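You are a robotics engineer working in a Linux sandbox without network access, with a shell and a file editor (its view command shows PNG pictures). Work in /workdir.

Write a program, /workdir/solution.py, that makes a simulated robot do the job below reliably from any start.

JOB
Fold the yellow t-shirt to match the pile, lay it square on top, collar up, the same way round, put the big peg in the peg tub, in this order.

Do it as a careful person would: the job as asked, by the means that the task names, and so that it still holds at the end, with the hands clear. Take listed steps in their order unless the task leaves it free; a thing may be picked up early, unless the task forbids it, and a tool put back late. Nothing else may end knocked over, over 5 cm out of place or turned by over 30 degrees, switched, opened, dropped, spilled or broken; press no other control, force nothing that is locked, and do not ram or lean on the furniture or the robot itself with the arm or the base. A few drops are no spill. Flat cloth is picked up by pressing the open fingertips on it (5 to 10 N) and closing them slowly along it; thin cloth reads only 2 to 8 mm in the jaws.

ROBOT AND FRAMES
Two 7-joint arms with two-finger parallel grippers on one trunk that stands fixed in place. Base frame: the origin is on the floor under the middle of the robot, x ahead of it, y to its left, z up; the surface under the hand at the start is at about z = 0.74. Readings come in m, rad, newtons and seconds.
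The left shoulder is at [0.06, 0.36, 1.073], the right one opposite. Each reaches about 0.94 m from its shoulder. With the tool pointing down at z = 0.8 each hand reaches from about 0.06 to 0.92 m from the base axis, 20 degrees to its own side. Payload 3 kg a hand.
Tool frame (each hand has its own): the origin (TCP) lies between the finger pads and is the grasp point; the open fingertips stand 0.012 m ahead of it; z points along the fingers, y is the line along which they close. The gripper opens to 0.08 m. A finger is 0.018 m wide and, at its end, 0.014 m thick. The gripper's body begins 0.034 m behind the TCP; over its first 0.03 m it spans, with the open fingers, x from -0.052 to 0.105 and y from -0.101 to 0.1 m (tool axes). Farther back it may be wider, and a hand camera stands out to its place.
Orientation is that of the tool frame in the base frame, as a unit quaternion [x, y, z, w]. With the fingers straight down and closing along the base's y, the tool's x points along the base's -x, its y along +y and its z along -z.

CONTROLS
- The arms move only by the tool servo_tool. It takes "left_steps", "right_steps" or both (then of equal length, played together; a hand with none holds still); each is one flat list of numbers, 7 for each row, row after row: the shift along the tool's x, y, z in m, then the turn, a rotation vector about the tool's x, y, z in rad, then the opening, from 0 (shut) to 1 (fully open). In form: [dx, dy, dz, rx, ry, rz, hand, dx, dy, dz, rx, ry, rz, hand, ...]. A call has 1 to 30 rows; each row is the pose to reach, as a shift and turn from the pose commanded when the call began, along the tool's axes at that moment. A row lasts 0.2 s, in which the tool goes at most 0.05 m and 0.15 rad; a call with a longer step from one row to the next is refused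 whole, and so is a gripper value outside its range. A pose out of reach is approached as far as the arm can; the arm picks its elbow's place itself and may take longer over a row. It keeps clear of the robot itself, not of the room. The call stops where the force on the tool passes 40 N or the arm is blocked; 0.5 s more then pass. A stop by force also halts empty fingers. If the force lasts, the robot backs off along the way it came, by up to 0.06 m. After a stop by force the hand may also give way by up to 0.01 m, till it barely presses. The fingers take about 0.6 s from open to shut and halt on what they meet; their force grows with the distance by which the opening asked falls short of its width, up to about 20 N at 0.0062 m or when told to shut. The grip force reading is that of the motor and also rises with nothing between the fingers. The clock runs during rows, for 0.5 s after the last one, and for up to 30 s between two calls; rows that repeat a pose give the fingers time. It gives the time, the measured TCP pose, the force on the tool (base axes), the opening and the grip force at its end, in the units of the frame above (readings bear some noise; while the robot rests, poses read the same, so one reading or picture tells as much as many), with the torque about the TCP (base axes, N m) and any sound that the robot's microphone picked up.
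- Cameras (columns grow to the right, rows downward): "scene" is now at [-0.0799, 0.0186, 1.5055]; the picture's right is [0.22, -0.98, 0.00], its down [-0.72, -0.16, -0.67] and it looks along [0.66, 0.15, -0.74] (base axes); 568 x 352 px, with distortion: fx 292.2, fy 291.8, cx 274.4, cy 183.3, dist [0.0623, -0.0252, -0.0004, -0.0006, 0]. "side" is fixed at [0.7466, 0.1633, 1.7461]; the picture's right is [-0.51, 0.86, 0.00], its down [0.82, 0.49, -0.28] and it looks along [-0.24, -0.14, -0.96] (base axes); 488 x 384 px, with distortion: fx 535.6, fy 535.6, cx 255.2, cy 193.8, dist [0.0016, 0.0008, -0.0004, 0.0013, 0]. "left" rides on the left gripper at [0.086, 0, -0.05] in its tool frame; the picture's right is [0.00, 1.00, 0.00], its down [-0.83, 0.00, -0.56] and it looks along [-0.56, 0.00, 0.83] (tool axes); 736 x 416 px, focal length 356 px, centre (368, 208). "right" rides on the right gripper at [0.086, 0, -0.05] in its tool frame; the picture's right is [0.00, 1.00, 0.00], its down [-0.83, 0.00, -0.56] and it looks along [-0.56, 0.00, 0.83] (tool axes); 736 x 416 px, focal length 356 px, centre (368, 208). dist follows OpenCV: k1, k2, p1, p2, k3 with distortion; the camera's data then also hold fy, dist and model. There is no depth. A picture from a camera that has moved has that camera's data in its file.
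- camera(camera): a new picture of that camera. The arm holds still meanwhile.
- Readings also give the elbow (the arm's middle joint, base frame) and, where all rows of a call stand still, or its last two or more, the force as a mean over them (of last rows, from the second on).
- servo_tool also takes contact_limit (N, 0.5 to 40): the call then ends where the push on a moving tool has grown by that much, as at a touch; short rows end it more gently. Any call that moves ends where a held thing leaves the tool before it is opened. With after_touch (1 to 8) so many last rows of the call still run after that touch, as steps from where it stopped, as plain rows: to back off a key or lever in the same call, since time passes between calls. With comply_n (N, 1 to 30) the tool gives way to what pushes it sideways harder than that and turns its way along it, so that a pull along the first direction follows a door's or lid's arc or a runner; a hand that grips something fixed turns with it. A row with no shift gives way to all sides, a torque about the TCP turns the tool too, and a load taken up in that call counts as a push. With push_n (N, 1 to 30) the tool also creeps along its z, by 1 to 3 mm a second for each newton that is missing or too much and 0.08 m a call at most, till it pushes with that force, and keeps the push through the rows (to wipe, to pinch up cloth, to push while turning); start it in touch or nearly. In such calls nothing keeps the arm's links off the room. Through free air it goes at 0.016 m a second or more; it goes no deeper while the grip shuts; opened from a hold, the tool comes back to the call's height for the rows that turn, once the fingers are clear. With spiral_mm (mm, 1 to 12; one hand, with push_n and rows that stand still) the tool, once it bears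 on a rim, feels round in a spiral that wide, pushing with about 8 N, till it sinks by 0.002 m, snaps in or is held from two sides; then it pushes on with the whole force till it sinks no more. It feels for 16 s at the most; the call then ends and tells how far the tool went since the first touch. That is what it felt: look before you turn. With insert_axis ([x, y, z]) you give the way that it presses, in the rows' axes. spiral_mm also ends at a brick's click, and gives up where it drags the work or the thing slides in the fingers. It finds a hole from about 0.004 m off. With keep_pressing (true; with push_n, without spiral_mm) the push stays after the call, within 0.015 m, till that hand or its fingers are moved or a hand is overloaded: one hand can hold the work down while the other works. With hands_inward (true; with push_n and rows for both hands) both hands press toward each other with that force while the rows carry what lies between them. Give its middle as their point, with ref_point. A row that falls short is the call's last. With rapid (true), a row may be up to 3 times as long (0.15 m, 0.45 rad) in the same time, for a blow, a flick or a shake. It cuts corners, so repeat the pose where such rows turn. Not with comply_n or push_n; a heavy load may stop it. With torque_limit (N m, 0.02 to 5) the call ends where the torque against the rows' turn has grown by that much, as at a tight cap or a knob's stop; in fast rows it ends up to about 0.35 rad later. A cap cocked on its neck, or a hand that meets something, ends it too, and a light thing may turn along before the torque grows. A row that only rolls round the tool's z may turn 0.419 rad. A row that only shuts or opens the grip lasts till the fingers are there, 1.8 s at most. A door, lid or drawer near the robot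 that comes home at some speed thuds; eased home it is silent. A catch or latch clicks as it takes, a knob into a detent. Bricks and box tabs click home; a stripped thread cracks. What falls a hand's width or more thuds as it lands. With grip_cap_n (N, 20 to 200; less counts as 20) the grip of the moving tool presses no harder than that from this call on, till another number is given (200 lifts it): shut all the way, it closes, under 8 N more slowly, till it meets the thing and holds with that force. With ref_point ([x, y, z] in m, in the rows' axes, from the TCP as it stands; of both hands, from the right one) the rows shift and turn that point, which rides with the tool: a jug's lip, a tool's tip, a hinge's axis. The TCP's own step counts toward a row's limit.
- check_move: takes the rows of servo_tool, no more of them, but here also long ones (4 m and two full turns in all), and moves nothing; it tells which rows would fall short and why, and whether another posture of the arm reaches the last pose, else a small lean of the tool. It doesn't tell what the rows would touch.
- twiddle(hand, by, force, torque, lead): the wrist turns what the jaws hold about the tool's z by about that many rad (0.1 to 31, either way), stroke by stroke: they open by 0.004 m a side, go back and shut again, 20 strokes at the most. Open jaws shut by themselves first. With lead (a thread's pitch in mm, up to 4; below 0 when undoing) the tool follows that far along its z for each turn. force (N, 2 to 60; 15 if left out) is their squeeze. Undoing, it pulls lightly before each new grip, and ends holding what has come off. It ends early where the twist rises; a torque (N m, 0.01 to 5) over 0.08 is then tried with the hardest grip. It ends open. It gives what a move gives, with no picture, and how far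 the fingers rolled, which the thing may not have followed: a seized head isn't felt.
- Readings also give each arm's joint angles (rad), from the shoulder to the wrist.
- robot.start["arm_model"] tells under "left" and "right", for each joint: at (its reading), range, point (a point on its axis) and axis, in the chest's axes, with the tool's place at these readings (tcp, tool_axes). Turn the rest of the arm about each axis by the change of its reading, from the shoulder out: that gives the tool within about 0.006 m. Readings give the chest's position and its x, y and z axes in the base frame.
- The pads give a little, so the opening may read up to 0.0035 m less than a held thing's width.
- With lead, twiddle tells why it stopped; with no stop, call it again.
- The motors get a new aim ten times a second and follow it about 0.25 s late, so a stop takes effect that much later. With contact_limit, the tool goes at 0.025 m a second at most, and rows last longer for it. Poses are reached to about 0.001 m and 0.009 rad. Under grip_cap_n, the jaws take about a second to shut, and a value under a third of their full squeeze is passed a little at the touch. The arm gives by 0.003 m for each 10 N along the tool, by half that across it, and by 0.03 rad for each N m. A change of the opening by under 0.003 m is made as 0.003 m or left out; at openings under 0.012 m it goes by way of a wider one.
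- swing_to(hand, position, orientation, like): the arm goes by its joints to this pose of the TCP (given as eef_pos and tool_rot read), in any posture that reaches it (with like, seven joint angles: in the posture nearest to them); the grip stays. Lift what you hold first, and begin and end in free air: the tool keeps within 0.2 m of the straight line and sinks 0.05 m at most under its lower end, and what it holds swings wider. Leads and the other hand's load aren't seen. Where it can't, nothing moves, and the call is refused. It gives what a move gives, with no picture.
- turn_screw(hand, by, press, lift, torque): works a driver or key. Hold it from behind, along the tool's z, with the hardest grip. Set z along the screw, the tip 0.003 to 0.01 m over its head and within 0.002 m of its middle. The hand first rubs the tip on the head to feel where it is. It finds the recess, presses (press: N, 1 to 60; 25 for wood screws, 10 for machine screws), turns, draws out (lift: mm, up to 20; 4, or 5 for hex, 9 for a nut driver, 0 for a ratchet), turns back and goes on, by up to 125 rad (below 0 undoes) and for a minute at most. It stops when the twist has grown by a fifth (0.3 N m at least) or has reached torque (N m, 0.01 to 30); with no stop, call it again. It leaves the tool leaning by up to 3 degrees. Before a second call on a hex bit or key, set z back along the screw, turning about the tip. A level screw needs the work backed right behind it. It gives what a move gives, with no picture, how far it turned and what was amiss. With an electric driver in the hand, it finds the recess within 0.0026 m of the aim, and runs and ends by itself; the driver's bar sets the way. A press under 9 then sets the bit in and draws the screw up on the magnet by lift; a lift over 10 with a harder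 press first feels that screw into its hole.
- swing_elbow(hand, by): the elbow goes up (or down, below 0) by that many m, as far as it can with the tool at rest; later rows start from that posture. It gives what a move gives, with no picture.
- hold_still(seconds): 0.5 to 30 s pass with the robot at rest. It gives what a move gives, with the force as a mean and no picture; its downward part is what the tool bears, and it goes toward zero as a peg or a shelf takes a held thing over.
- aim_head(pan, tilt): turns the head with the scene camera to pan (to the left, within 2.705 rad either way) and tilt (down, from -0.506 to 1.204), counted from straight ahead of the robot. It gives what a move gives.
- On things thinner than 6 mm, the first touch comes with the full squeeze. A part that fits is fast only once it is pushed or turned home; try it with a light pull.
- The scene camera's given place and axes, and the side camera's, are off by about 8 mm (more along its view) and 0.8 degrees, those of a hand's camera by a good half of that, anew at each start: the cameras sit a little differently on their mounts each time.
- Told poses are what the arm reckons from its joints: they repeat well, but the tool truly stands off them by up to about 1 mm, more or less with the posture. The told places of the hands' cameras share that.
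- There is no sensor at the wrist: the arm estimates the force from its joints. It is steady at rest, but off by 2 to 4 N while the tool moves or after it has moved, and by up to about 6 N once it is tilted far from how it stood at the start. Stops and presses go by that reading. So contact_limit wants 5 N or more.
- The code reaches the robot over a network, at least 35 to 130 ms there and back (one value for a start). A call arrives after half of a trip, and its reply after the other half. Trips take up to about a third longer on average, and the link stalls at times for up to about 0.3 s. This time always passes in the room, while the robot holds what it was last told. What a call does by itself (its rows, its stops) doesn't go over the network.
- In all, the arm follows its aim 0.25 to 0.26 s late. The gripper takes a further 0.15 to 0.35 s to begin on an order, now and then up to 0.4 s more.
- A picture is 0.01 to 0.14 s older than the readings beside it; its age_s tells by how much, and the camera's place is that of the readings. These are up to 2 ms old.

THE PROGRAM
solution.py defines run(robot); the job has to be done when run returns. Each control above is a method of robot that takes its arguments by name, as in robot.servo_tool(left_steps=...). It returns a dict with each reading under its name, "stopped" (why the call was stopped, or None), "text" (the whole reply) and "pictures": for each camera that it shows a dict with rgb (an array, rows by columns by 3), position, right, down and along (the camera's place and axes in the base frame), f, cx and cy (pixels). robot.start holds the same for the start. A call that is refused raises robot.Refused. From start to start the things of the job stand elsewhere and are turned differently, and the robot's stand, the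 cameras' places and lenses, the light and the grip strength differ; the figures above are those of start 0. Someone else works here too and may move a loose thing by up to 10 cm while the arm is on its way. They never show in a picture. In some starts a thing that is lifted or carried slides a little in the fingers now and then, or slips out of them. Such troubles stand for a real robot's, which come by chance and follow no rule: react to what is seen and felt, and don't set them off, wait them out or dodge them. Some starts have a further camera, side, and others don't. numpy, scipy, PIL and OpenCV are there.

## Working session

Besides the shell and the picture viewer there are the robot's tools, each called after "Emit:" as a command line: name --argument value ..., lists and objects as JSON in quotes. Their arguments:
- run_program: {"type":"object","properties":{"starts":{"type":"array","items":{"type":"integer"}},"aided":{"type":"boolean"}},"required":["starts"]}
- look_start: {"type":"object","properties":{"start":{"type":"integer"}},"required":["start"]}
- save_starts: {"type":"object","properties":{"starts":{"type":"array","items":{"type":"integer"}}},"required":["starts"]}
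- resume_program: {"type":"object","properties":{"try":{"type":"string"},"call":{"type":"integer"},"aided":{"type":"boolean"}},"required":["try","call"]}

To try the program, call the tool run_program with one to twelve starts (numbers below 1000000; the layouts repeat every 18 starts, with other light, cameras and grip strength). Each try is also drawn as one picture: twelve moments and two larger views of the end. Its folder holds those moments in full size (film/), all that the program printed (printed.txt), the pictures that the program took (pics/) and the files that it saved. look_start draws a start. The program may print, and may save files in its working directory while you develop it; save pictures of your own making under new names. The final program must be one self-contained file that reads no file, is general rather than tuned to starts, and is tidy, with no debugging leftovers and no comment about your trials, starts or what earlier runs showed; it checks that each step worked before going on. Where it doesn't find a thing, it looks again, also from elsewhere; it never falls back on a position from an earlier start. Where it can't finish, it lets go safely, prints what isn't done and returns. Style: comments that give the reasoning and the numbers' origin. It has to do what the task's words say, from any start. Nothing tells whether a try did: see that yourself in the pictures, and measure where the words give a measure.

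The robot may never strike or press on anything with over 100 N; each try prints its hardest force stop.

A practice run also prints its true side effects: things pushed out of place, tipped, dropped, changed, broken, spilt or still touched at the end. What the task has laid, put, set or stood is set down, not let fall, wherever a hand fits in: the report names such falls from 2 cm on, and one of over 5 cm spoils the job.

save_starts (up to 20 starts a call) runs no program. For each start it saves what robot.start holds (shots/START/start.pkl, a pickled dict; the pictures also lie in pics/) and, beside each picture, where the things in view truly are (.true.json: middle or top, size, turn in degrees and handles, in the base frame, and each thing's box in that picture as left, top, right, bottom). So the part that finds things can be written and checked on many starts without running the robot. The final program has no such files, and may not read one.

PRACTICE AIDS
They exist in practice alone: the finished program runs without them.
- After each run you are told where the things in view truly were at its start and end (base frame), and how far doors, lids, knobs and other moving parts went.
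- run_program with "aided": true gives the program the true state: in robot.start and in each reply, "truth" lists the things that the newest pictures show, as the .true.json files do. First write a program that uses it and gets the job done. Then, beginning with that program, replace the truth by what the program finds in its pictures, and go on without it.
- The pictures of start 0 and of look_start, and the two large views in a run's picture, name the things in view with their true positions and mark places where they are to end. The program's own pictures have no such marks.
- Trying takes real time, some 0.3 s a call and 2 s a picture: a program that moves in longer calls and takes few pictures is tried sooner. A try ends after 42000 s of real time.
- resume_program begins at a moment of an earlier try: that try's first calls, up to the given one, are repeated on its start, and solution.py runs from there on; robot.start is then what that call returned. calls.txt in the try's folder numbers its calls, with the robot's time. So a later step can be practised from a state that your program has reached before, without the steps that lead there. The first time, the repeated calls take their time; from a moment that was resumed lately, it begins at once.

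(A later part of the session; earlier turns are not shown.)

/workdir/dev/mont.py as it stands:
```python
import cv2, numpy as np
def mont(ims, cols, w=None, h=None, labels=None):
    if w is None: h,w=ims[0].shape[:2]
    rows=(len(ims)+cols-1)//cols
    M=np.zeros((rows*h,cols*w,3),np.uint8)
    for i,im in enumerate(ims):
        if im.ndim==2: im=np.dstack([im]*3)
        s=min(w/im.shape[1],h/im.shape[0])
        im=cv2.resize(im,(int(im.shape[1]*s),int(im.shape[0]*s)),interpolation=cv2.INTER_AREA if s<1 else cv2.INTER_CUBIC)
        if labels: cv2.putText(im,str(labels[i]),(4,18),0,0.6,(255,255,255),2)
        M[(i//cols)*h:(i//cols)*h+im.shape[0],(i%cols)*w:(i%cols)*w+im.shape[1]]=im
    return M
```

```bash
cd /workdir; ls; cat build.sh; wc -l src/*; cat src/p1.py
```

```text
__pycache__
build.sh
dev
pics
runs
shots
solution.py
src
start0
#!/bin/bash
# build.sh dev [extra.py] | final
cd /workdir/src
if [ "$1" = final ]; then cat p1.py p2.py p3.py | grep -v '#DEV' > ../solution.py
else cat p1.py p2.py p3.py dbg.py $2 > ../solution.py; fi
python3 -m py_compile ../solution.py && wc -l ../solution.py
   27 src/dbg.py
  302 src/p1.py
  182 src/p2.py
  403 src/p3.py
  914 total
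"""Fold the yellow t-shirt, lay it on the pile, then put the big peg in the tub.

The shirt is spread by its sleeves and then by its hem, till it lies face down with the
collar toward the robot. Both sides are folded in. Lifted by the shoulders, it is laid on
the pile in an S, hem first, which makes the last fold and brings the chest to the top.
Every step is planned on a fresh picture from above and checked on the next one.
Lengths are in m and angles in rad, in the base frame.
"""
import cv2
import numpy as np
from scipy.optimize import least_squares
from scipy.spatial.transform import Rotation

HANDS = ("left", "right")
SIDE = {"left": 1, "right": -1}
SHOULDER = {"left": np.array([0.06, 0.36]), "right": np.array([0.06, -0.36])}
AHEAD, LEFT = np.array([1.0, 0.0]), np.array([0.0, 1.0])
TABLE_Z = 0.74
FINGERTIP = 0.012       # the fingertips stand this far ahead of the TCP
WIDE = 0.08             # the gripper's full opening

# Sizes of the things, as measured in pictures from above.
BODY_WIDTH = 0.32       # the flat shirt, from side seam to side seam
SHIRT_LENGTH = 0.435    # from the hem to the tips of the collar
SLEEVE_SPAN = 0.45      # between pinches at the sleeves' ends: spread, but not stretched
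TUB_RADIUS, TUB_RIM, TUB_FLOOR = 0.06, TABLE_Z + 0.05, TABLE_Z + 0.004
PEG_HEIGHT = 0.016


class Setback(Exception):
    """A step did not work. The caller lets go, looks again and tries anew."""


def unit(v):
    return np.asarray(v, float) / np.linalg.norm(v)


def heading(angle):
    return np.array([np.cos(angle), np.sin(angle)])


def bearing(v):
    return float(np.arctan2(v[1], v[0]))


def across(v):
    """The direction a quarter turn to the left of v."""
    return np.array([-v[1], v[0]])


def at(xy, z):
    return np.array([xy[0], xy[1], z], float)


# ---------------------------------------------------------------- pictures as maps

# Pictures are redrawn as maps of a level plane, 2 mm a cell, with x up and y to the left.
MAP_CORNER, CELL, MAP_SHAPE = np.array([1.15, 0.95]), 0.002, (500, 850)


def cell_to_xy(column_row):
    return MAP_CORNER - np.asarray(column_row, float)[..., ::-1] * CELL


GRID = cell_to_xy(np.dstack(np.meshgrid(np.arange(MAP_SHAPE[1]), np.arange(MAP_SHAPE[0]))))


def to_pixel(camera, xy, z):
    d = np.concatenate([xy, np.full(xy.shape[:-1] + (1,), z)], -1) - camera["position"]
    depth = np.maximum(d @ camera["along"], 1e-3)
    return np.stack([camera["cx"] + camera["f"] * (d @ camera["right"]) / depth,
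                     camera["cy"] + camera["f"] * (d @ camera["down"]) / depth], -1)


def to_plane(camera, pixel, z):
    ray = ((pixel[..., :1] - camera["cx"]) / camera["f"] * camera["right"]
           + (pixel[..., 1:] - camera["cy"]) / camera["f"] * camera["down"] + camera["along"])
    return (camera["position"] + ray * (z - camera["position"][2]) / ray[..., 2:])[..., :2]


def as_map(camera, z):
    """The picture as a map, true for what lies at height z. Unseen cells read 1."""
    pixel = to_pixel(camera, GRID, z).astype(np.float32)
    return cv2.remap(camera["rgb"].astype(np.float32), pixel[..., 0], pixel[..., 1], cv2.INTER_LINEAR) + 1


def channels(image, blur=0.8):
    return cv2.split(cv2.GaussianBlur(image, (0, 0), blur))


# Colours are told by the ratios of their channels, which neither shade nor exposure changes.
def is_yellow(image):
    r, g, b = channels(image)       # blue/green is 0.3 on the shirts and 1.2 on the table
    return (b < 0.58 * g) & (g > 0.56 * r) & (g < 0.97 * r) & (r > 35)


def is_green(image):
    r, g, b = channels(image, 0.6)
    return (g > 1.3 * r) & (g > 1.1 * b) & (g > 30)


def is_red(image):
    r, g, b = channels(image)
    return (g < 0.55 * r) & (b < 0.6 * r) & (b > 0.55 * g) & (r > 35)


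def is_table(image):
    r, g, b = channels(image, 2)
    return (b > 0.88 * r) & (r + g + b > 100)


def disc(radius):
    n = 2 * int(round(radius / CELL)) + 1
    return cv2.getStructuringElement(cv2.MORPH_ELLIPSE, (n, n))


def morph(mask, how, radius):
    return cv2.morphologyEx(mask.astype(np.uint8), how, disc(radius)) > 0


def area(mask):
    return np.count_nonzero(mask) * CELL ** 2


def patches(mask, least):
    """The connected parts of a mask with their holes filled, the largest first."""
    contours = cv2.findContours(mask.astype(np.uint8), cv2.RETR_EXTERNAL, cv2.CHAIN_APPROX_NONE)[0]
    large = [c for c in contours if cv2.contourArea(c) * CELL ** 2 > least]
    return [cv2.drawContours(np.zeros(MAP_SHAPE, np.uint8), [c], 0, 1, -1) > 0
            for c in sorted(large, key=cv2.contourArea, reverse=True)]


def outline(mask):
    contours = cv2.findContours(mask.astype(np.uint8), cv2.RETR_EXTERNAL, cv2.CHAIN_APPROX_NONE)[0]
    return cell_to_xy(max(contours, key=len)[:, 0])


# ---------------------------------------------------------------- the hand cameras' mounts

def remounted(camera, error):
    """The camera, shifted by error[:3] and turned by error[3:] in its own axes."""
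    axes = np.array([camera["right"], camera["down"], camera["along"]], float)
    right, down, along = Rotation.from_rotvec(error[3:]).as_matrix().T @ axes
    return dict(camera, position=np.asarray(camera["position"]) + error[:3] @ axes,
                right=right, down=down, along=along)


def table_grain(camera):
    """The fine pattern of the bare table, and where the table is bare."""
    image = as_map(camera, TABLE_Z)
    light = np.log(image[..., 0] + 0.5 * image[..., 1] + 4)
    grain = cv2.GaussianBlur(light, (0, 0), 0.9) - cv2.GaussianBlur(light, (0, 0), 4)
    bare = morph(is_table(image), cv2.MORPH_CLOSE, 0.012) & (np.abs(grain) < 0.28)
    bare = morph(bare, cv2.MORPH_ERODE, 0.012)
    return grain * bare, bare


def match_grain(first, second, half=20, search=14):
    """Rows of: a place in the first map, the same in the second, how sharply x and y are fixed."""
    found, reach = [], half + search
    for row in range(reach, MAP_SHAPE[0] - reach, half):
        for column in range(reach, MAP_SHAPE[1] - reach, half):
            tile = np.s_[row - half:row + half + 1, column - half:column + half + 1]
            if min(first[1][tile].mean(), second[1][tile].mean()) < 0.9:
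                continue
            around = second[0][row - reach:row + reach + 1, column - reach:column + reach + 1]
            fit = cv2.matchTemplate(around, first[0][tile], cv2.TM_CCOEFF_NORMED)
            i, j = np.unravel_index(fit.argmax(), fit.shape)
            if fit[i, j] < 0.6 or min(i, j) < 1 or max(i, j) >= 2 * search:
                continue
            before, after = np.array([fit[i, j - 1], fit[i - 1, j]]), np.array([fit[i, j + 1], fit[i + 1, j]])
            sharp = 2 * fit[i, j] - before - after + 1e-6
            shift = (after - before) / (2 * sharp) + [j - search, i - search]
            found.append(np.r_[cell_to_xy([column, row]), cell_to_xy(shift + [column, row]), np.sqrt(sharp[::-1])])
    return np.array(found).reshape(-1, 6)


def mount_error(cameras):
    """How a hand's camera sits on its mount: the error that makes its views of the table agree.

    Left alone it misplaces things by up to 1 cm, too much for pinching a cloth's edge.
    """
    grains, pairs = [table_grain(c) for c in cameras], []
    for i in range(len(cameras)):
        for j in range(i):
            m = match_grain(grains[i], grains[j])
            pairs.append((i, j, to_pixel(cameras[i], m[:, :2], TABLE_Z),
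                          to_pixel(cameras[j], m[:, 2:4], TABLE_Z), m[:, 4:]))

    def misfit(error):
        seen = [remounted(c, error) for c in cameras]
        gaps = [((to_plane(seen[i], a, TABLE_Z) - to_plane(seen[j], b, TABLE_Z)) * weight / 0.0004).ravel()
                for i, j, a, b, weight in pairs]
        # The stated errors of the mount (5 mm, 0.008 rad) hold the answer where matches are few.
        return np.concatenate(gaps + [error[:3] / 0.005, error[3:] / 0.008])

    return least_squares(misfit, np.zeros(6), loss="soft_l1", x_scale=0.005).x


# ---------------------------------------------------------------- shapes

class Frame:
    """Axes on the table: u along a thing, v to the left of that."""

    def __init__(self, origin, along):
        self.origin, self.along = np.asarray(origin, float), unit(along)
        self.left = across(self.along)

    def local(self, xy):
        return (xy - self.origin) @ self.along, (xy - self.origin) @ self.left

    def place(self, u, v):
        return self.origin + u * self.along + v * self.left


def fit_box(mask):
    """The tightest rectangle round a mask: its frame (along its longer side, pointing ahead), length, width."""
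    centre, size, degrees = cv2.minAreaRect(outline(mask).astype(np.float32))
    along = heading(np.radians(degrees) + (0 if size[0] >= size[1] else np.pi / 2))
    return Frame(centre, along if along[0] >= 0 else -along), max(size), min(size)


def find_print(image, cloth):
    """The chest print within a cloth: darker than the cloth round it and, unlike shade, less yellow."""
    r, g, b = channels(image)
    inside = morph(cloth, cv2.MORPH_ERODE, 0.012)
    if not inside.any():
        return inside
    around = cv2.morphologyEx(g, cv2.MORPH_CLOSE, disc(0.016))
    dark = inside & (g < 0.72 * around) & (b / g > 1.2 * np.median((b / g)[inside]) + 0.03)
    return morph(dark, cv2.MORPH_OPEN, 0.002)


def find_hem(mask):
    """The hem, if the cloth ends somewhere in a square U as wide as the body.

    Gives a frame in the middle of the hem that points away from the collar, and the width.
    """
    edge, best = outline(mask), (0.0045, None)      # a hem's outline keeps within 3 mm of the U
    for angle in np.radians(np.arange(360)):
        u, v = edge @ heading(angle), edge @ across(heading(angle))
        end = np.percentile(u, 96)
        lower = u > end - 0.18
        flanks = v[lower & (u < end - 0.03)]
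        if len(flanks) < 40:
            continue
        right, left = np.percentile(flanks, [25, 75])
        miss = np.minimum(np.abs(u - end), np.minimum(np.abs(v - right), np.abs(v - left)))
        score = np.minimum(miss[lower], 0.03).mean()
        if 0.85 < (left - right) / BODY_WIDTH < 1.1 and score < best[0]:
            middle = end * heading(angle) + (left + right) / 2 * across(heading(angle))
            best = (score, (Frame(middle, heading(angle)), left - right))
    note("hem score %.4f" % best[0]) #DEV
    return best[1]


def side_edge(mask, frame, u, side):
    """The v of the cloth's left (side 1) or right (side -1) edge at u."""
    us, vs = frame.local(GRID[mask])
    near = np.abs(us - u) < 0.006
    if not near.any():
        raise Setback("the shirt is shorter than it should be")
    return side * (side * vs[near]).max()


def collar_edge(mask, frame, v):
    """The u of the cloth's edge at the collar end, at v."""
    us, vs = frame.local(GRID[mask])
    near = np.abs(vs - v) < 0.002
    return us[near].min() if near.any() else np.nan


def find_collar(mask, frame):
    """The u of the collar's tips, the v of its middle, and how far its outline is from a flat one's."""
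    vs = np.arange(-0.13, 0.13, 0.003)
    seen = np.array([collar_edge(mask, frame, v) for v in vs])
    fits = []
    for middle in np.arange(-0.045, 0.045, 0.002):
        d = np.abs(vs - middle)
        # Tips 0.055 m from the middle, the nape 0.018 m deep, the shoulders sloping by 1 in 2.
        shape = np.where(d < 0.055, 0.018 * (1 - (d / 0.055) ** 2), 0.5 * (d - 0.055))
        gap = (seen - shape)[(d < 0.075) & np.isfinite(seen)]
        if len(gap) > 35:
            fits.append((np.abs(gap - np.median(gap)).mean(), np.median(gap), middle))
    if not fits:
        raise Setback("the collar is not in sight")
    misfit, tips, middle = min(fits)
    return tips, middle, misfit


def farthest_corner(mask, toward=np.zeros(2), outward=1.0):
    """The corner that scores most by its distance from the middle and along `toward`; and the way in from it."""
    edge, cloth = outline(mask), GRID[mask]
    off = edge - cloth.mean(0)
    tip = edge[np.argmax(outward * np.linalg.norm(off, axis=1) + off @ toward)]
    return tip, unit(cloth[np.linalg.norm(cloth - tip, axis=1) < 0.06].mean(0) - tip)


def spot_within(mask, wish, depth):
    """The place nearest to `wish` that is at least `depth` inside the cloth."""
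    inner = GRID[morph(mask, cv2.MORPH_ERODE, depth)]
    return inner[np.argmin(np.linalg.norm(inner - wish, axis=1))]
```

```bash
cd /workdir; cat src/p2.py; cat src/dbg.py; cat dev/lib2.py
```

```text
# ---------------------------------------------------------------- the arms

def tool(yaw, lean=(0.0, 0.0)):
    """Fingers down and the camera looking along yaw; lean swings the fingers that way, by its length."""
    return (Rotation.from_rotvec([lean[1], -lean[0], 0.0]) * Rotation.from_euler("z", yaw)
            * Rotation.from_quat([0, 1, 0, 0]))


def tool_at(hand, xy, yaw, level=False):
    """The tool at xy, leaning as little as its reach asks for.

    Upright and low down, a hand works from 0.32 to 0.785 m from its shoulder's axis, and a
    lean of 1 rad adds 0.17 m. Past 0.33 rad the camera would come down on the table.
    With `level` it leans only round the line on which the fingers close, so that both touch.
    """
    out = np.asarray(xy[:2]) - SHOULDER[hand]
    radius = np.linalg.norm(out)
    lean = (max(radius - 0.785, 0) + min(radius - 0.32, 0)) / 0.17
    way = unit(out)
    if level and abs(way @ heading(yaw)) > 0.3:
        lean, way = lean / (way @ heading(yaw)), heading(yaw)
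    return tool(yaw, np.clip(lean, -0.33, 0.33) * way)


def easy_yaw(hand, xy, yaw):
    """This yaw or its opposite, whichever leaves the wrist clear of its limits."""
    middle = bearing(xy - SHOULDER[hand]) - SIDE[hand] * np.pi / 4
    off = (yaw - middle + np.pi) % (2 * np.pi) - np.pi
    return middle + (off if abs(off) < 2.2 else off - np.sign(off) * np.pi)


def hand_hull(opening):
    """Points on the underside of the gripper's body and on its fingers, in the tool's axes."""
    body = [(x, y, -0.034) for x in np.linspace(-0.052, 0.105, 9) for y in np.linspace(-0.101, 0.101, 11)]
    fingers = [(x, side * (opening / 2 + thick), z) for x in (-0.009, 0.009) for side in (-1, 1)
               for thick, z in ((0, FINGERTIP), (0.014, FINGERTIP), (0.022, -0.012), (0.03, -0.03))]
    return np.array(body), np.array(fingers)


class Arms:
    """Moves in the base frame. A way is a list of (position, rotation, opening); None keeps the last."""

    def __init__(self, robot):
        self.robot, self.now = robot, robot.start
        self.model = robot.start["arm_model"]
        self.opening = {h: min(robot.start[h + "_opening"], WIDE) for h in HANDS}
        self.mount = {h: np.zeros(6) for h in HANDS}
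        self.pressing = {}      # rows count from the pose asked, which a pressing hand stands short of

    def pose(self, hand):
        return np.array(self.now[hand + "_eef_pos"]), Rotation.from_quat(self.now[hand + "_tool_rot"])

    def gap(self, hand):
        return self.now[hand + "_opening"]

    def holds(self, hand):
        """Shut jaws read 0 when empty and 2 mm or more on cloth."""
        return self.opening[hand] == 0 and self.gap(hand) > 0.0008

    def picture(self, hand):
        reply = self.robot.camera(camera=hand)
        tell_truth(reply) #DEV
        return remounted(reply["pictures"][hand], self.mount[hand])

    def posture(self, hand, position, rotation):
        """Joint angles that reach a pose with the elbow straight up, and by how much they miss it."""
        model = self.model[hand]
        chest, limits, axes = np.array(self.now["chest position"]), np.array(model["range"]), np.array(model["axis"])

        def misfit(angles):
            turn, shift = np.eye(3), chest.copy()
            steps = Rotation.from_rotvec(axes * (angles - model["at"])[:, None]).as_matrix()
            for point, step in zip(np.array(model["point"]), steps):
                shift, turn = shift + turn @ (point - step @ point), turn @ step
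            twist = Rotation.from_matrix(model["tool_axes"] @ turn.T @ rotation.as_matrix()).as_rotvec()
            return np.r_[turn @ model["tcp"] + shift - position, 0.3 * twist, 0.003 * angles[2]]

        low, high = limits[:, 0] + 0.05, limits[:, 1] - 0.05
        base = bearing(position[:2] - SHOULDER[hand]) * axes[0][2]
        fits = [least_squares(misfit, np.clip([base, 0.3, 0, 2, 0, 0.8, wrist], low + 0.01, high - 0.01),
                              bounds=(low, high), max_nfev=60) for wrist in (-2.3, 0.7)]
        best = min(fits, key=lambda fit: fit.cost)
        return best.x, np.linalg.norm(best.fun[:6])

    def rows(self, ways, step):
        """Cuts ways of equal length into rows that the hands play together."""
        last = {h: (*self.pose(h), self.opening[h]) for h in ways}
        rows = {h: [] for h in ways}
        for goals in zip(*ways.values()):
            legs, count = {}, 1
            for hand, goal in zip(ways, goals):
                goal = tuple(old if new is None else new for old, new in zip(last[hand], (*goal, None, None)))
                shift, turn = goal[0] - last[hand][0], (last[hand][1].inv() * goal[1]).as_rotvec()
                count = max(count, int(np.ceil(max(np.linalg.norm(shift) / step, np.linalg.norm(turn) / 0.13))))
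                legs[hand], last[hand] = (last[hand], shift, turn, goal[2]), goal
            for hand, ((position, rotation, _), shift, turn, opening) in legs.items():
                rows[hand] += [(position + t * shift, rotation * Rotation.from_rotvec(t * turn), opening)
                               for t in np.arange(1, count + 1) / count]
        return rows

    def encode(self, rows):
        steps = {}
        for hand, poses in rows.items():
            origin, rotation = self.pressing.get(hand) or self.pose(hand)
            back = rotation.inv()
            steps[hand + "_steps"] = [float(x) for p, r, opening in poses
                                      for x in (*back.apply(p - origin), *(back * r).as_rotvec(), opening / WIDE)]
        return steps

    def can_move(self, ways):
        """Whether the robot finds these ways in reach and its arms clear of each other."""
        return "short" not in self.robot.check_move(**self.encode(self.rows(ways, 0.1)))["text"]

    def move(self, ways, step=0.045, press=False, **options):
        """Plays the ways; a row lasts 0.2 s. With contact_limit, tells whether a touch ended them."""
        rows = self.rows(ways, step)
        for first in range(0, len(next(iter(rows.values()))), 30):
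            part = {h: r[first:first + 30] for h, r in rows.items()}
            try:
                self.now = self.robot.servo_tool(**self.encode(part), **options)
            except self.robot.Refused as why:
                raise Setback(f"a move was refused: {why}")
            tell_state(self) #DEV
            for hand, poses in part.items():
                self.opening[hand] = poses[-1][2]
                self.pressing[hand] = poses[-1][:2] if press and not self.now["stopped"] else None
            if self.now["stopped"]:
                if "contact_limit" in options and "left the tool" not in self.now["stopped"]:
                    return True
                raise Setback(f"a move was stopped: {self.now['stopped']}")
            for hand, poses in part.items():
                position, rotation = self.pose(hand)
                if np.linalg.norm(position - poses[-1][0]) > 0.02 or (rotation.inv() * poses[-1][1]).magnitude() > 0.2:
                    raise Setback(f"the {hand} hand fell short of its goal")
        return False

    def carry(self, ways, step=0.045):
        """A move with something in each of these hands, which must still be there after it."""
        self.move(ways, step)
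        if not all(self.holds(hand) for hand in ways):
            raise Setback("it slipped out of the fingers")

    def work_jaws(self, openings, count=4, heights=None, **options):
        """Opens or shuts the jaws on the spot, the hands pressing down to `heights` if those are given.

        A row that only works the jaws lasts till they arrive, and on cloth they never do;
        a roll to and fro of under a degree keeps the rows at their 0.2 s.
        """
        ways = {}
        for hand, opening in openings.items():
            position, rotation = self.pressing.get(hand) or self.pose(hand)
            position = at(position, heights[hand]) if heights else position
            ways[hand] = [(position, rotation * Rotation.from_rotvec([0, 0, 0.012 * (i % 2)]),
                           None if heights and i == 0 else opening) for i in range(count + 1)]
        self.move(ways, press=True, **options)

    def swing(self, hand, position, rotation):
        """Takes an empty hand through free air, ending elbow up: left to itself the elbow drifts inward."""
        position = np.asarray(position, float)
        like = self.posture(hand, position, rotation)[0]
        try:
            self.now = self.robot.swing_to(hand=hand, position=position.tolist(), like=like.tolist(),
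                                           orientation=rotation.as_quat().tolist())
            self.pressing[hand] = None
            tell_state(self, "swing") #DEV
        except self.robot.Refused as why:
            note("swing refused", why) #DEV
            pass
        if np.linalg.norm(self.pose(hand)[0] - position) > 0.01:
            self.move({hand: [(position, rotation)]})

    def rise(self, height=0.90, opening=None):
        """Lifts every hand that is lower straight up: a swing may sag 0.05 m, and the pile reaches 0.83 m."""
        ways = {}
        for hand in HANDS:
            position, rotation = self.pose(hand)
            if position[2] < height - 0.005:
                ways[hand] = [(at(position, height), None, opening)]
        if ways:
            self.move(ways)


import os, time, pickle
T0=time.time(); LOG=open('log.txt','a'); START=int(os.getcwd().split('start')[-1].split('_')[0])
def _f(a):
    if isinstance(a,(float,np.floating)): return '%.4f'%a
    if isinstance(a,(tuple,list,np.ndarray)): return '['+' '.join(_f(x) for x in a)+']'
    return str(a)
def note(*a): print('[%4.0f]'%(time.time()-T0),*[_f(x) for x in a],file=LOG,flush=True)
def tell_state(arms,tag='move'):
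    L=arms.now
    note(' ',tag,'t=%.1f'%L['time_s'],*['%s %s F%s o%.1f g%.0f q%s|'%(h[0],np.round(L[h+'_eef_pos'],3),np.round(L[h+'_force']).astype(int),1000*L[h+'_opening'],L[h+'_gripper_force'],np.round(L[h+'_joint angles'],1)[[0,1,2,4]]) for h in HANDS],(L.get('stopped') or '')[:90],*[l[:150] for l in L['text'].split('\n') if 'short' in l or 'sound' in l or 'thud' in l])
def tell_truth(o):
    for t in o.get('truth') or []:
        if t['name']=='yellow t-shirt': note('   T',t['own_corners'],t['neck'],t['lies_open'],t.get('top_z'),'C',[c[:2] for c in t['corners']].__repr__())
def peek(job,cam='scene'): tell_truth(job.arms.robot.camera(camera=cam))
def checkpoint(job,tag):
    note('CHECKPOINT',tag,'t=%.1f'%job.arms.now['time_s'])
    d={k:v for k,v in job.__dict__.items() if k!='arms'}; d={k:((v.origin,v.along) if isinstance(v,Frame) else v) for k,v in d.items()}
    pickle.dump((d,job.arms.mount,job.arms.model),open('state.pkl','wb'))
def restore(robot,run):
    d,mount,model=pickle.load(open(f'/workdir/runs/{run}/state.pkl','rb')); robot.start['arm_model']=model
    job=Job(robot); job.__dict__.update(d); job.pile=Frame(*d['pile']); job.arms.mount=mount
    for h in HANDS:
        if robot.start[h+'_gripper_force']>4: job.arms.opening[h]=0
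    return job
VARIANT=[(0.013,0.15,0.028),(0.022,0.0,0.03),(0.018,0.1,0.024)][START%3]
import json,glob,os,sys,pickle,time
sys.path.insert(0,'/workdir/dev')
from mont import mont
def note(*a): print('   ',*a)
for _p in ('p1','p2','p3'):
    if os.path.exists(f'/workdir/src/{_p}.py'): exec(open(f'/workdir/src/{_p}.py').read())
def load(f):
    c=json.load(open(f[:-4]+'.json')); c={k:(np.array(v) if isinstance(v,list) else v) for k,v in c.items()}
    c['rgb']=cv2.imread(f)[...,::-1].copy(); return c
def save(name,im): cv2.imwrite('/workdir/pics/'+name+'.jpg',np.clip(im,0,255).astype(np.uint8)[...,::-1],[1,90])
def pics(run,cam=''): return [f for f in sorted(glob.glob(f'/workdir/runs/{run}/pics/*{cam}.png')) if '/000_' not in f]
def px(xy): return tuple(((MAP_CORNER-np.asarray(xy)[:2])/CELL)[::-1].round().astype(int).tolist())
def crop(im,x0=0.18,x1=0.85,y0=-0.15,y1=0.75):
    (c0,r0),(c1,r1)=px([x1,y1]),px([x0,y0]); return np.clip(im[max(r0,0):r1,max(c0,0):c1],0,255).astype(np.uint8)
def hi(c,x0,x1,y0,y1,res=0.001,z=0.744):
    xs=np.arange(x1,x0,-res); ys=np.arange(y1,y0,-res); Y,X=np.meshgrid(ys,xs)
    uv=to_pixel(c,np.dstack([X,Y]),z).astype(np.float32)
    return cv2.remap(c['rgb'],uv[...,0],uv[...,1],cv2.INTER_CUBIC)
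def things(st):
    T={}
    for f in glob.glob(f'/workdir/shots/{st%18}/pics/*.true.json'):
        j=json.load(open(f)); j=j['things'] if isinstance(j,dict) else j
        for t in j:
            c=t.get('centre') or t.get('top')
            if (t['name'] not in T or c[2]>T[t['name']]['c'][2]): T[t['name']]=dict(t,c=np.array(c))
    return T
```

```bash
cd /workdir; cat src/p3.py
```

```text
# ---------------------------------------------------------------- the job

LOOK_PITCH = 0.45       # leaning back by this, a hand's camera looks almost straight down
OUTWARD = {"left": -np.pi / 2, "right": np.pi / 2}      # cameras outside, so the hands can stand close


class Job:
    def __init__(self, robot):
        self.arms = Arms(robot)
        self.stacked = False

    # ------------------------------------------------------------ looking

    def park(self, hand):
        """Out of the other hand's way and view."""
        place = np.array([0.42, SIDE[hand] * 0.45, 1.05])
        if np.linalg.norm(self.arms.pose(hand)[0] - place) > 0.02:
            self.arms.swing(hand, place, tool(0))

    def view(self, hand, position, yaw=0.0):
        """A picture from above, with the jaws wide open so that they hide little."""
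        self.arms.swing(hand, position, tool(yaw, -LOOK_PITCH * heading(yaw)))
        if self.arms.opening[hand] < WIDE:
            self.arms.work_jaws({hand: WIDE})
        return self.arms.picture(hand)

    def look(self, hand, xy, height=1.27):
        self.arms.rise(opening=WIDE)
        self.park("right" if hand == "left" else "left")
        return self.view(hand, at(xy, height))

    def survey(self):
        """Three views by each hand give its camera's mount, the table's edges and the pile."""
        self.arms.rise()
        views = {}
        for hand in HANDS:
            side = SIDE[hand]
            self.park("right" if hand == "left" else "left")
            # Half a turn shows the camera's sideways errors, a shift its height and roll.
            taken = [self.view(hand, (0.56, side * 0.25, 1.22), -side * np.pi),
                     self.view(hand, (0.58, side * 0.15, 1.20)),
                     self.view(hand, (0.50, side * 0.30, 1.27))]
            self.arms.mount[hand] = mount_error(taken)
            views[hand] = [remounted(camera, self.arms.mount[hand]) for camera in taken]
        self.find_table([camera for hand in HANDS for camera in views[hand]])
        self.find_pile(views["right"][2])
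        self.pile_top = self.height_of_top(views["right"][0], views["right"][2])
        self.find_pile(views["right"][2], self.pile_top)

    def find_table(self, cameras):
        bare = np.any([is_table(as_map(camera, TABLE_Z)) for camera in cameras], axis=0)
        found = patches(morph(bare, cv2.MORPH_OPEN, 0.02), 0.3)
        if not found:
            raise Setback("the table is not in sight")
        # Medians over lines, because grey things beside the table may join its patch here and there.
        x, y = np.where(found[0], GRID[..., 0], np.nan), np.where(found[0], GRID[..., 1], np.nan)
        columns, rows = found[0].sum(0) > 150, found[0].sum(1) > 400
        self.near = np.percentile(np.nanmin(x[:, columns], 0), 70)
        self.far = np.median(np.nanmax(x[:, columns], 0))
        self.right_end, self.left_end = np.median(np.nanmin(y[rows], 1)), np.median(np.nanmax(y[rows], 1))
        note("table", self.near, self.far, self.right_end, self.left_end) #DEV

    def over_table(self, margin):
        """The map's cells over the table, or within `margin` of it."""
        x, y = GRID[..., 0], GRID[..., 1]
        return ((x > self.near - margin) & (x < self.far + margin)
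                & (y > self.right_end - margin) & (y < self.left_end + margin))

    def cloths(self, image):
        return patches(morph(is_yellow(image) & self.over_table(0.04), cv2.MORPH_OPEN, 0.004), 0.01)

    def find_pile(self, camera, top=TABLE_Z + 0.04):
        """The pile is the yellow rectangle with a print; its collar is at the end that the print's ring is at."""
        image = as_map(camera, top)
        for cloth in self.cloths(image):
            frame, length, width = fit_box(cloth)
            printed = find_print(image, cloth)
            if area(cloth) > 0.85 * length * width and length < 0.3 and area(printed) > 0.0002:
                self.pile, self.pile_length, self.pile_width = frame, length, width
                self.pile_print = GRID[patches(morph(printed, cv2.MORPH_CLOSE, 0.004), 0)[0]].mean(0)
                self.pile_edge = GRID[cloth][:, 1].max()
                note("pile", frame.origin, np.degrees(bearing(frame.along)), length, width, top, "print", frame.local(self.pile_print), area(printed)) #DEV
                return
        raise Setback("the pile is not in sight")

    def height_of_top(self, first, second):
        """The height at which two views of the pile's middle agree best."""
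        u, v = self.pile.local(GRID)
        middle = GRID[(np.abs(u) < 0.08) & (np.abs(v) < 0.05)][None]

        def green(camera, z):
            pixel = to_pixel(camera, middle, z).astype(np.float32)
            return cv2.remap(camera["rgb"], pixel[..., 0], pixel[..., 1], cv2.INTER_LINEAR)[0, :, 1]

        return max(TABLE_Z + np.arange(0.01, 0.12, 0.001),
                   key=lambda z: np.corrcoef(green(first, z), green(second, z))[0, 1])

    def on_pile(self, xy, margin):
        u, v = self.pile.local(xy)
        return (np.abs(u) < self.pile_length / 2 + margin) & (np.abs(v) < self.pile_width / 2 + margin)

    def see_shirt(self):
        """The loose shirt's map and mask, seen by the left hand."""
        for xy in ((0.54, 0.22), (0.60, 0.05), (0.48, 0.42)):
            image = as_map(self.look("left", xy), TABLE_Z + 0.005)
            image[self.on_pile(GRID, 0.012)] = 1
            # What is left of the pile here, by perspective, is a sliver; the shirt covers 0.03 m2 or more.
            found = [c for c in self.cloths(image) if area(morph(c, cv2.MORPH_OPEN, 0.025)) > 0.006]
            if found:
                return image, found[0]
        raise Setback("the shirt is not in sight")

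    # ------------------------------------------------------------ handling cloth

    def pinch(self, spots, opening, surface=TABLE_Z):
        """Takes the cloth at spots = {hand: (xy, rotation, the way further into the cloth)}."""
        arms = self.arms
        for hand, (xy, rotation, _) in spots.items():
            arms.swing(hand, at(xy, surface + 0.14), rotation)
        arms.move({h: [(at(xy, surface + 0.045), rotation, opening)] for h, (xy, rotation, _) in spots.items()}, 0.025)
        for deeper in (0, 0.005, 0.012):
            todo = {h: xy + deeper * inward for h, (xy, _, inward) in spots.items() if not arms.holds(h)}
            for hand, xy in todo.items():
                if deeper:
                    arms.work_jaws({hand: opening + deeper})
                    arms.move({hand: [(at(arms.pose(hand)[0], surface + 0.035),), (at(xy, surface + 0.035),)]})
            # Down to 8 mm over the surface, feeling for anything thick; then 7 mm more, which
            # presses two layers with 5 N and four with 10 N.
            touched = arms.move({h: [(at(xy, surface + FINGERTIP + 0.008),)] for h, xy in todo.items()},
                                contact_limit=12)
            heights = {h: arms.pose(h)[0][2] - 0.004 if touched else surface + FINGERTIP + 0.001 for h in todo}
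            arms.work_jaws(dict.fromkeys(todo, 0), heights=heights, grip_cap_n=20)
            # On a thick bunch the jaws may stall with a weak grip; a second bite firms it.
            weak = [h for h in todo if arms.holds(h) and arms.now[h + "_gripper_force"] < 12]
            if weak:
                arms.work_jaws(dict.fromkeys(weak, 0.013), count=2)
                arms.work_jaws(dict.fromkeys(weak, 0))
            if all(arms.holds(h) for h in spots):
                return
        raise Setback("the fingers did not catch the cloth")

    def release(self, hands, onward=np.zeros(2)):
        """Opens a little and leaves slantwise, which tips the pinched edge over that way."""
        arms = self.arms
        arms.work_jaws(dict.fromkeys(hands, 0.024), count=3)
        arms.move({h: [(arms.pose(h)[0] + at(0.008 * k * onward, 0.02 * k * k),) for k in (0.5, 1, 1.5)]
                   for h in hands})

    def side_by_side(self, stations, spacing, yaw=0.0):
        """Ways for both hands, `spacing` apart across yaw, through stations (xy, z) of their middle."""
        ways = {}
        for hand in HANDS:
            offset = SIDE[hand] * spacing / 2 * across(heading(yaw))
            ways[hand] = []
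            for xy, z in stations:
                place, turn = np.asarray(xy) + offset, yaw + OUTWARD[hand]
                ways[hand].append((at(place, z), tool_at(hand, place, turn) if z < 1.0 else tool(turn)))
        return ways

    def let_go(self):
        """After a setback: cloth still in hand is lowered onto the free part of the table, not dropped."""
        arms = self.arms
        held = [h for h in HANDS if arms.holds(h)]
        try:
            if held and max(arms.pose(h)[0][2] for h in held) > TABLE_Z + 0.05:
                middle = np.mean([arms.pose(h)[0] for h in held], axis=0)
                shift = np.array([0.5, 0.2]) - middle[:2]
                high = 1.3 if self.on_pile(middle[:2], 0.12) else max(middle[2], 0.9)
                for hand in set(HANDS) - set(held):
                    arms.move({hand: [(at(arms.pose(hand)[0], max(arms.pose(hand)[0][2], 0.92)), None, WIDE)]})
                    self.park(hand)
                arms.move({h: [(at(arms.pose(h)[0], high),), (at(arms.pose(h)[0][:2] + shift, high),),
                               (at(arms.pose(h)[0][:2] + shift, 0.86),)] for h in held})
                arms.move({h: [(at(arms.pose(h)[0], TABLE_Z + 0.04),)] for h in held}, contact_limit=8)
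        except Setback:
            pass
        try:
            arms.work_jaws({h: max(arms.opening[h], 0.035) for h in HANDS})
            arms.rise()
        except Setback:
            pass

    # ------------------------------------------------------------ spreading the shirt

    def lane(self):
        """Where the flat shirt is to lie: the x of its collar's tips and the y of its middle.

        The left hand needs 0.32 m from its shoulder, and the right sleeve reaches 0.25 m toward the pile.
        """
        return max(self.near + 0.03, 0.34), max(self.pile_edge + 0.27, 0.19)

    def draw_out(self, cloth, corner, inward):
        """The left hand lifts the shirt by a corner and lays it in a line; the right takes the far end."""
        arms, middle = self.arms, GRID[cloth].mean(0)
        spot = spot_within(cloth, corner + 0.014 * inward, 0.008)
        self.pinch({"left": (spot, tool_at("left", spot, easy_yaw("left", spot, bearing(inward)), True), inward)}, 0.032)
        x = np.clip(middle[0], self.near + 0.22, max(0.54, self.near + 0.22))
        y = np.clip(middle[1] - 0.2, max(self.pile_edge + 0.1, -0.02), 0.2)
        # The shirt hangs 0.5 m at most. Sinking at 45 degrees lays it down without piling it up.
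        arms.carry({"left": [(at(spot, 0.95),), ((x, y, 1.31), tool(OUTWARD["left"])), ((x, y + 0.08, 1.23),),
                             ((x, y + 0.30, 1.03),), ((x, y + 0.46, 0.86),)]})
        arms.swing("right", (x, y - 0.04, 1.02), tool(OUTWARD["right"], -0.15 * LEFT))
        image = as_map(arms.picture("right"), TABLE_Z + 0.008)
        image[self.on_pile(GRID, 0.012)] = 1
        lines = [c for c in self.cloths(image) if GRID[c][:, 1].max() > y + 0.2]
        if not lines:
            raise Setback("the end of the shirt is not in sight")
        line, edge = lines[0], outline(lines[0])
        end = line & (GRID[..., 1] < edge[:, 1].min() + 0.1)
        # The other sleeve is a tab too narrow for a 0.13 m disc. It lies on the collar's
        # side of the line, which is the far one unless the near one has the clearly larger tab.
        tabs, beyond = end & ~morph(line, cv2.MORPH_OPEN, 0.065), GRID[..., 0] > GRID[end][:, 0].mean()
        side = -1 if area(tabs & ~beyond) > 1.7 * area(tabs & beyond) else 1
        tip = edge[np.argmax(edge @ [0.5 * side, -1])]
        spot = spot_within(line, tip, 0.015)
        note("tab", side, area(tabs & ~beyond), area(tabs & beyond), tip, spot) #DEV
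        self.pinch({"right": (spot, tool_at("right", spot, OUTWARD["right"]), LEFT)}, 0.04)
        return min(SLEEVE_SPAN, np.linalg.norm(arms.pose("left")[0] - arms.pose("right")[0]) + 0.03)

    def lay_by_sleeves(self, span):
        """Hung from both sleeves the body falls flat; laid toward the robot it leaves the hem in the open."""
        x, y = max(self.near + 0.05, 0.39), self.lane()[1]
        self.arms.carry(self.side_by_side([((x + 0.24, y), 1.0), ((x + 0.34, y), 1.13), ((x + 0.28, y), 1.07),
                                           ((x + 0.08, y), 0.83), ((x, y), 0.765)], span))
        self.release(HANDS)

    def lay_by_hem(self, cloth, hem, width):
        """Hung from the hem the shoulders fall open too; laid away from the robot it is flat."""
        corners = [spot_within(cloth, hem.place(-0.014, s * (width / 2 - 0.016)), 0.01) for s in (1, -1)]
        corners.sort(key=lambda xy: -xy[1])
        inward = unit(corners[1] - corners[0])
        self.pinch({hand: (xy, tool_at(hand, xy, bearing(SIDE[hand] * inward)), -hem.along)
                    for hand, xy in zip(HANDS, corners)}, 0.034)
        x, y = self.lane()
        # The collar lands 0.04 m early, with the hands going forward, so that its tips are dragged out flat.
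        self.arms.carry(self.side_by_side([((x + 0.24, y), 0.97), ((x, y), 1.21), ((x - 0.08, y), 1.21),
                                           ((x - 0.03, y), 1.17), ((x + 0.10, y), 1.06), ((x + 0.34, y), 0.83),
                                           ((x + 0.42, y), 0.768)], np.linalg.norm(corners[0] - corners[1])))
        self.release(HANDS, AHEAD)

    def lies_flat(self, cloth, hem, width):
        if hem.along[0] < 0.95 or width < 0.95 * BODY_WIDTH:
            return False
        tips, middle, misfit = find_collar(cloth, hem)
        note("flat?", hem.origin, np.degrees(bearing(hem.along)), width, "collar", tips, middle, misfit) #DEV
        return -tips > SHIRT_LENGTH - 0.015 and abs(middle) < 0.02 and misfit < 0.0055

    def spread(self):
        """Works on the shirt till it lies flat and face down; gives its mask and its hem's frame."""
        arms, by_sleeves, by_hem = self.arms, False, 0
        for _ in range(14):
            checkpoint(self, "spread") #DEV
            image, cloth = self.see_shirt()
            hem, width = find_hem(cloth) or (None, 0)
            face_up = hem is not None and area(find_print(image, cloth) & (hem.local(GRID)[0] > -0.28)) > 0.0002
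            if hem and not face_up and self.lies_flat(cloth, hem, width):
                return cloth, hem
            if hem and not face_up and hem.along[0] > 0.6 and by_hem < 3:
                self.lay_by_hem(cloth, hem, width)
                by_sleeves, by_hem = False, by_hem + 1
            elif by_sleeves and not hem:
                # One hand had a corner of the hem. Then the free sleeve is the apex of a
                # triangle, on that hand's side: it takes the apex, the other its sleeve again.
                corners = {h: farthest_corner(cloth, SIDE[h] * LEFT - 0.5 * AHEAD, 0) for h in HANDS}
                apex = farthest_corner(cloth, AHEAD, 0.5)
                corners[min(HANDS, key=lambda h: abs(corners[h][0][1] - apex[0][1]))] = apex
                spots = {h: spot_within(cloth, xy, 0.012) for h, (xy, _) in corners.items()}
                self.pinch({h: (xy, tool_at(h, xy, easy_yaw(h, xy, bearing(corners[h][1])), True), corners[h][1])
                            for h, xy in spots.items()}, 0.034)
                self.lay_by_sleeves(min(SLEEVE_SPAN, np.linalg.norm(spots["left"] - spots["right"]) + 0.06))
                by_sleeves = False
            else:
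                # What sticks out farthest is a sleeve or a corner of the hem. Face up, the
                # hands have to change sleeves.
                toward = hem.left * -1.0 - 0.3 * hem.along if face_up else 0.15 * LEFT
                self.lay_by_sleeves(self.draw_out(cloth, *farthest_corner(cloth, toward)))
                by_sleeves, by_hem = True, 0
        raise Setback("the shirt would not lie flat")

    # ------------------------------------------------------------ folding

    def fold_side(self, cloth, frame, side, line, slide=0.0):
        """Turns one side over along v = line, the left hand at the hem and the right at the sleeve.

        With `slide` the hands first draw the whole shirt that far outward.
        """
        arms, out, yaw, spots, radii = self.arms, side * frame.left, bearing(frame.along), {}, {}
        for hand, u in (("left", -0.022), ("right", -0.335)):
            # Closing across the edge takes a narrow ridge and leaves no lump.
            v = side_edge(cloth, frame, u, side) - side * 0.012
            spots[hand] = (frame.place(u, v), tool_at(hand, frame.place(u, v), yaw, True), -out)
        self.pinch(spots, 0.028)
        starts = {h: arms.pose(h)[0][:2] for h in HANDS}
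        for hand in HANDS:
            # The inner finger has drawn the shirt 0.012 m outward, and the fold forms halfway along the travel.
            radii[hand] = side * (frame.local(starts[hand])[1] - line) - 0.012

        def arcs(height, lean):
            ways = {}
            for hand, radius in radii.items():
                hinge = starts[hand] + (slide - radius) * out
                stations = []
                if slide:       # high enough for the fingers to pass over the pile
                    high = self.pile_top + FINGERTIP + 0.011
                    stations = [(starts[hand] + min(0.01, slide) * out, high - 0.01, 0),
                                (starts[hand] + (slide - 0.012) * out, high, 0)]
                for t in np.linspace(1.3 if slide else 0.35, np.pi, 8):
                    slack = 1 - 0.1 * abs(np.sin(2 * t))
                    stations.append((hinge + slack * radius * np.cos(t) * out,
                                     TABLE_Z + 0.014 + slack * min(radius, height) * np.sin(t) + 0.008 * t / np.pi,
                                     lean * np.sin(t) if hand == "right" else 0))
                ways[hand] = [(at(xy, z), Rotation.from_rotvec([a, 0, 0]) * tool_at(hand, xy, yaw, True))
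                              for xy, z, a in stations]
            return ways

        # On the left side the right wrist passes under the left forearm: low, and leaning if need be.
        choices = [arcs(*shape) for shape in ((0.08, 0), (0.07, 0.35), (0.05, 0.45))]
        arms.carry(next((ways for ways in choices if arms.can_move(ways)), choices[-1]), 0.03)
        self.release(HANDS, -out)
        arms.move({"right": [(at(arms.pose("right")[0], 0.85),), ((0.42, -0.05, 0.92), tool(0))]})

    def strip_edge(self, cloth, frame, side):
        """A frame along a folded edge, its origin level with the hem."""
        us = np.linspace(-0.03, -0.38, 15)
        vs = np.array([side_edge(cloth, frame, u, side) for u in us])
        slope, offset = np.polyfit(us, vs, 1)
        edge = Frame(frame.place(0, offset), frame.along + slope * frame.left)
        if np.abs(vs - slope * us - offset).max() > 0.015:
            raise Setback("a side fold is not straight")
        return Frame(edge.place(np.percentile(edge.local(outline(cloth))[0], 95), 0), edge.along)

    def fold_sides(self, cloth, hem):
        """Folds the shirt to a strip of the pile's width; gives its mask and the frame of its middle line."""
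        checkpoint(self, "fold") #DEV
        half = 0.093 #DEV
        # The right hand reaches the left sleeve only with the shirt's middle at y = 0.12 or less.
        slide = max(hem.place(-0.3, 0)[1] - np.clip(self.pile_edge + 0.17, 0.09, 0.12), 0.03)
        self.fold_side(cloth, hem, -1, -half, slide)
        cloth = self.see_shirt()[1]
        right = self.strip_edge(cloth, Frame(hem.place(0, -slide), hem.along), -1)
        frame = Frame(right.place(0, half), right.along)
        middle = find_collar(cloth, frame)[1]
        note("after right: collar", find_collar(cloth, frame), "hem half", BODY_WIDTH / 2 - side_edge(cloth, frame, -0.03, 1) + half, np.degrees(bearing(frame.along))) #DEV
        # An error of the first fold is shared between the width and the collar's place.
        self.fold_side(cloth, frame, 1, half + np.clip(middle, -0.01, 0.01))
        cloth = self.see_shirt()[1]
        left, right = self.strip_edge(cloth, frame, 1), self.strip_edge(cloth, frame, -1)
        frame = Frame((left.origin + right.origin) / 2, left.along + right.along)
        widths = [side_edge(cloth, frame, u, 1) - side_edge(cloth, frame, u, -1) for u in (-0.03, -0.2, -0.38)]
        note("strip", np.round(widths, 3), "collar", find_collar(cloth, frame)) #DEV
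        return cloth, frame, widths[-1]

    # ------------------------------------------------------------ onto the pile

    def stack(self, cloth, frame, width):
        arms = self.arms
        checkpoint(self, "stack") #DEV
        self.find_pile(self.look("right", self.pile.origin + 0.04 * AHEAD, 1.2), self.pile_top)
        tips = find_collar(cloth, frame)[0]
        depth, scoop, opening = VARIANT #DEV
        yaw, spots = bearing(frame.along), {}
        for hand in HANDS:
            v = SIDE[hand] * (width / 2 - 0.02)
            xy = frame.place(collar_edge(cloth, frame, v) + depth, v)
            spots[hand] = (xy, tool(yaw + OUTWARD[hand], scoop * frame.along), frame.along)
        self.pinch(spots, opening)
        held = [arms.pose(h)[0][:2] for h in HANDS]
        spacing, middle = np.linalg.norm(held[0] - held[1]), np.mean(held, axis=0)
        hanging = -frame.local(middle)[0] - 0.012
        pile, top, far = self.pile, self.pile_top, self.pile_length / 2
        end = far - (-tips - hanging)
        land = far - 0.05
        lower = land + far
        up = top + hanging + 0.004
        note("hanging", hanging, "end", end, "spacing", spacing) #DEV
        arms.carry(self.side_by_side([(middle + 0.08 * frame.along, 0.90), (middle + 0.2 * frame.along, 1.12),
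                                      (middle + 0.2 * frame.along, up + 0.04)], spacing, yaw))
        yaw = bearing(pile.along)
        arms.carry(self.side_by_side([(pile.place(land + 0.02, 0), up + 0.04)] * 8, spacing, yaw), 0.03)
        peek(self) #DEV
        arms.carry(self.side_by_side([(pile.place(land + 0.02, 0), up + 0.02), (pile.place(land - lower, 0), up - lower)], spacing, yaw), 0.025)
        peek(self) #DEV
        upper = hanging - lower
        stations = [(pile.place(-far + (end + far) * np.sin(t) * (1 - 0.1 * np.sin(2 * t)), 0),
                     top + 0.03 + (upper - 0.026) * np.cos(t) * (1 - 0.1 * np.sin(2 * t))) for t in np.linspace(0.25, np.pi / 2, 6)]
        arms.carry(self.side_by_side(stations, spacing, yaw), 0.025)
        peek(self) #DEV
        self.release(HANDS, pile.along)
        self.stacked = True
        self.look("right", pile.origin + 0.04 * AHEAD, 1.15)


def run(robot):
    job = Job(robot)
    try:
        job.survey()
        job.stack(*job.fold_sides(*job.spread()))
    except Setback as why:
        note("SETBACK", why) #DEV
        print("Not done:", why)
        job.let_go()
```

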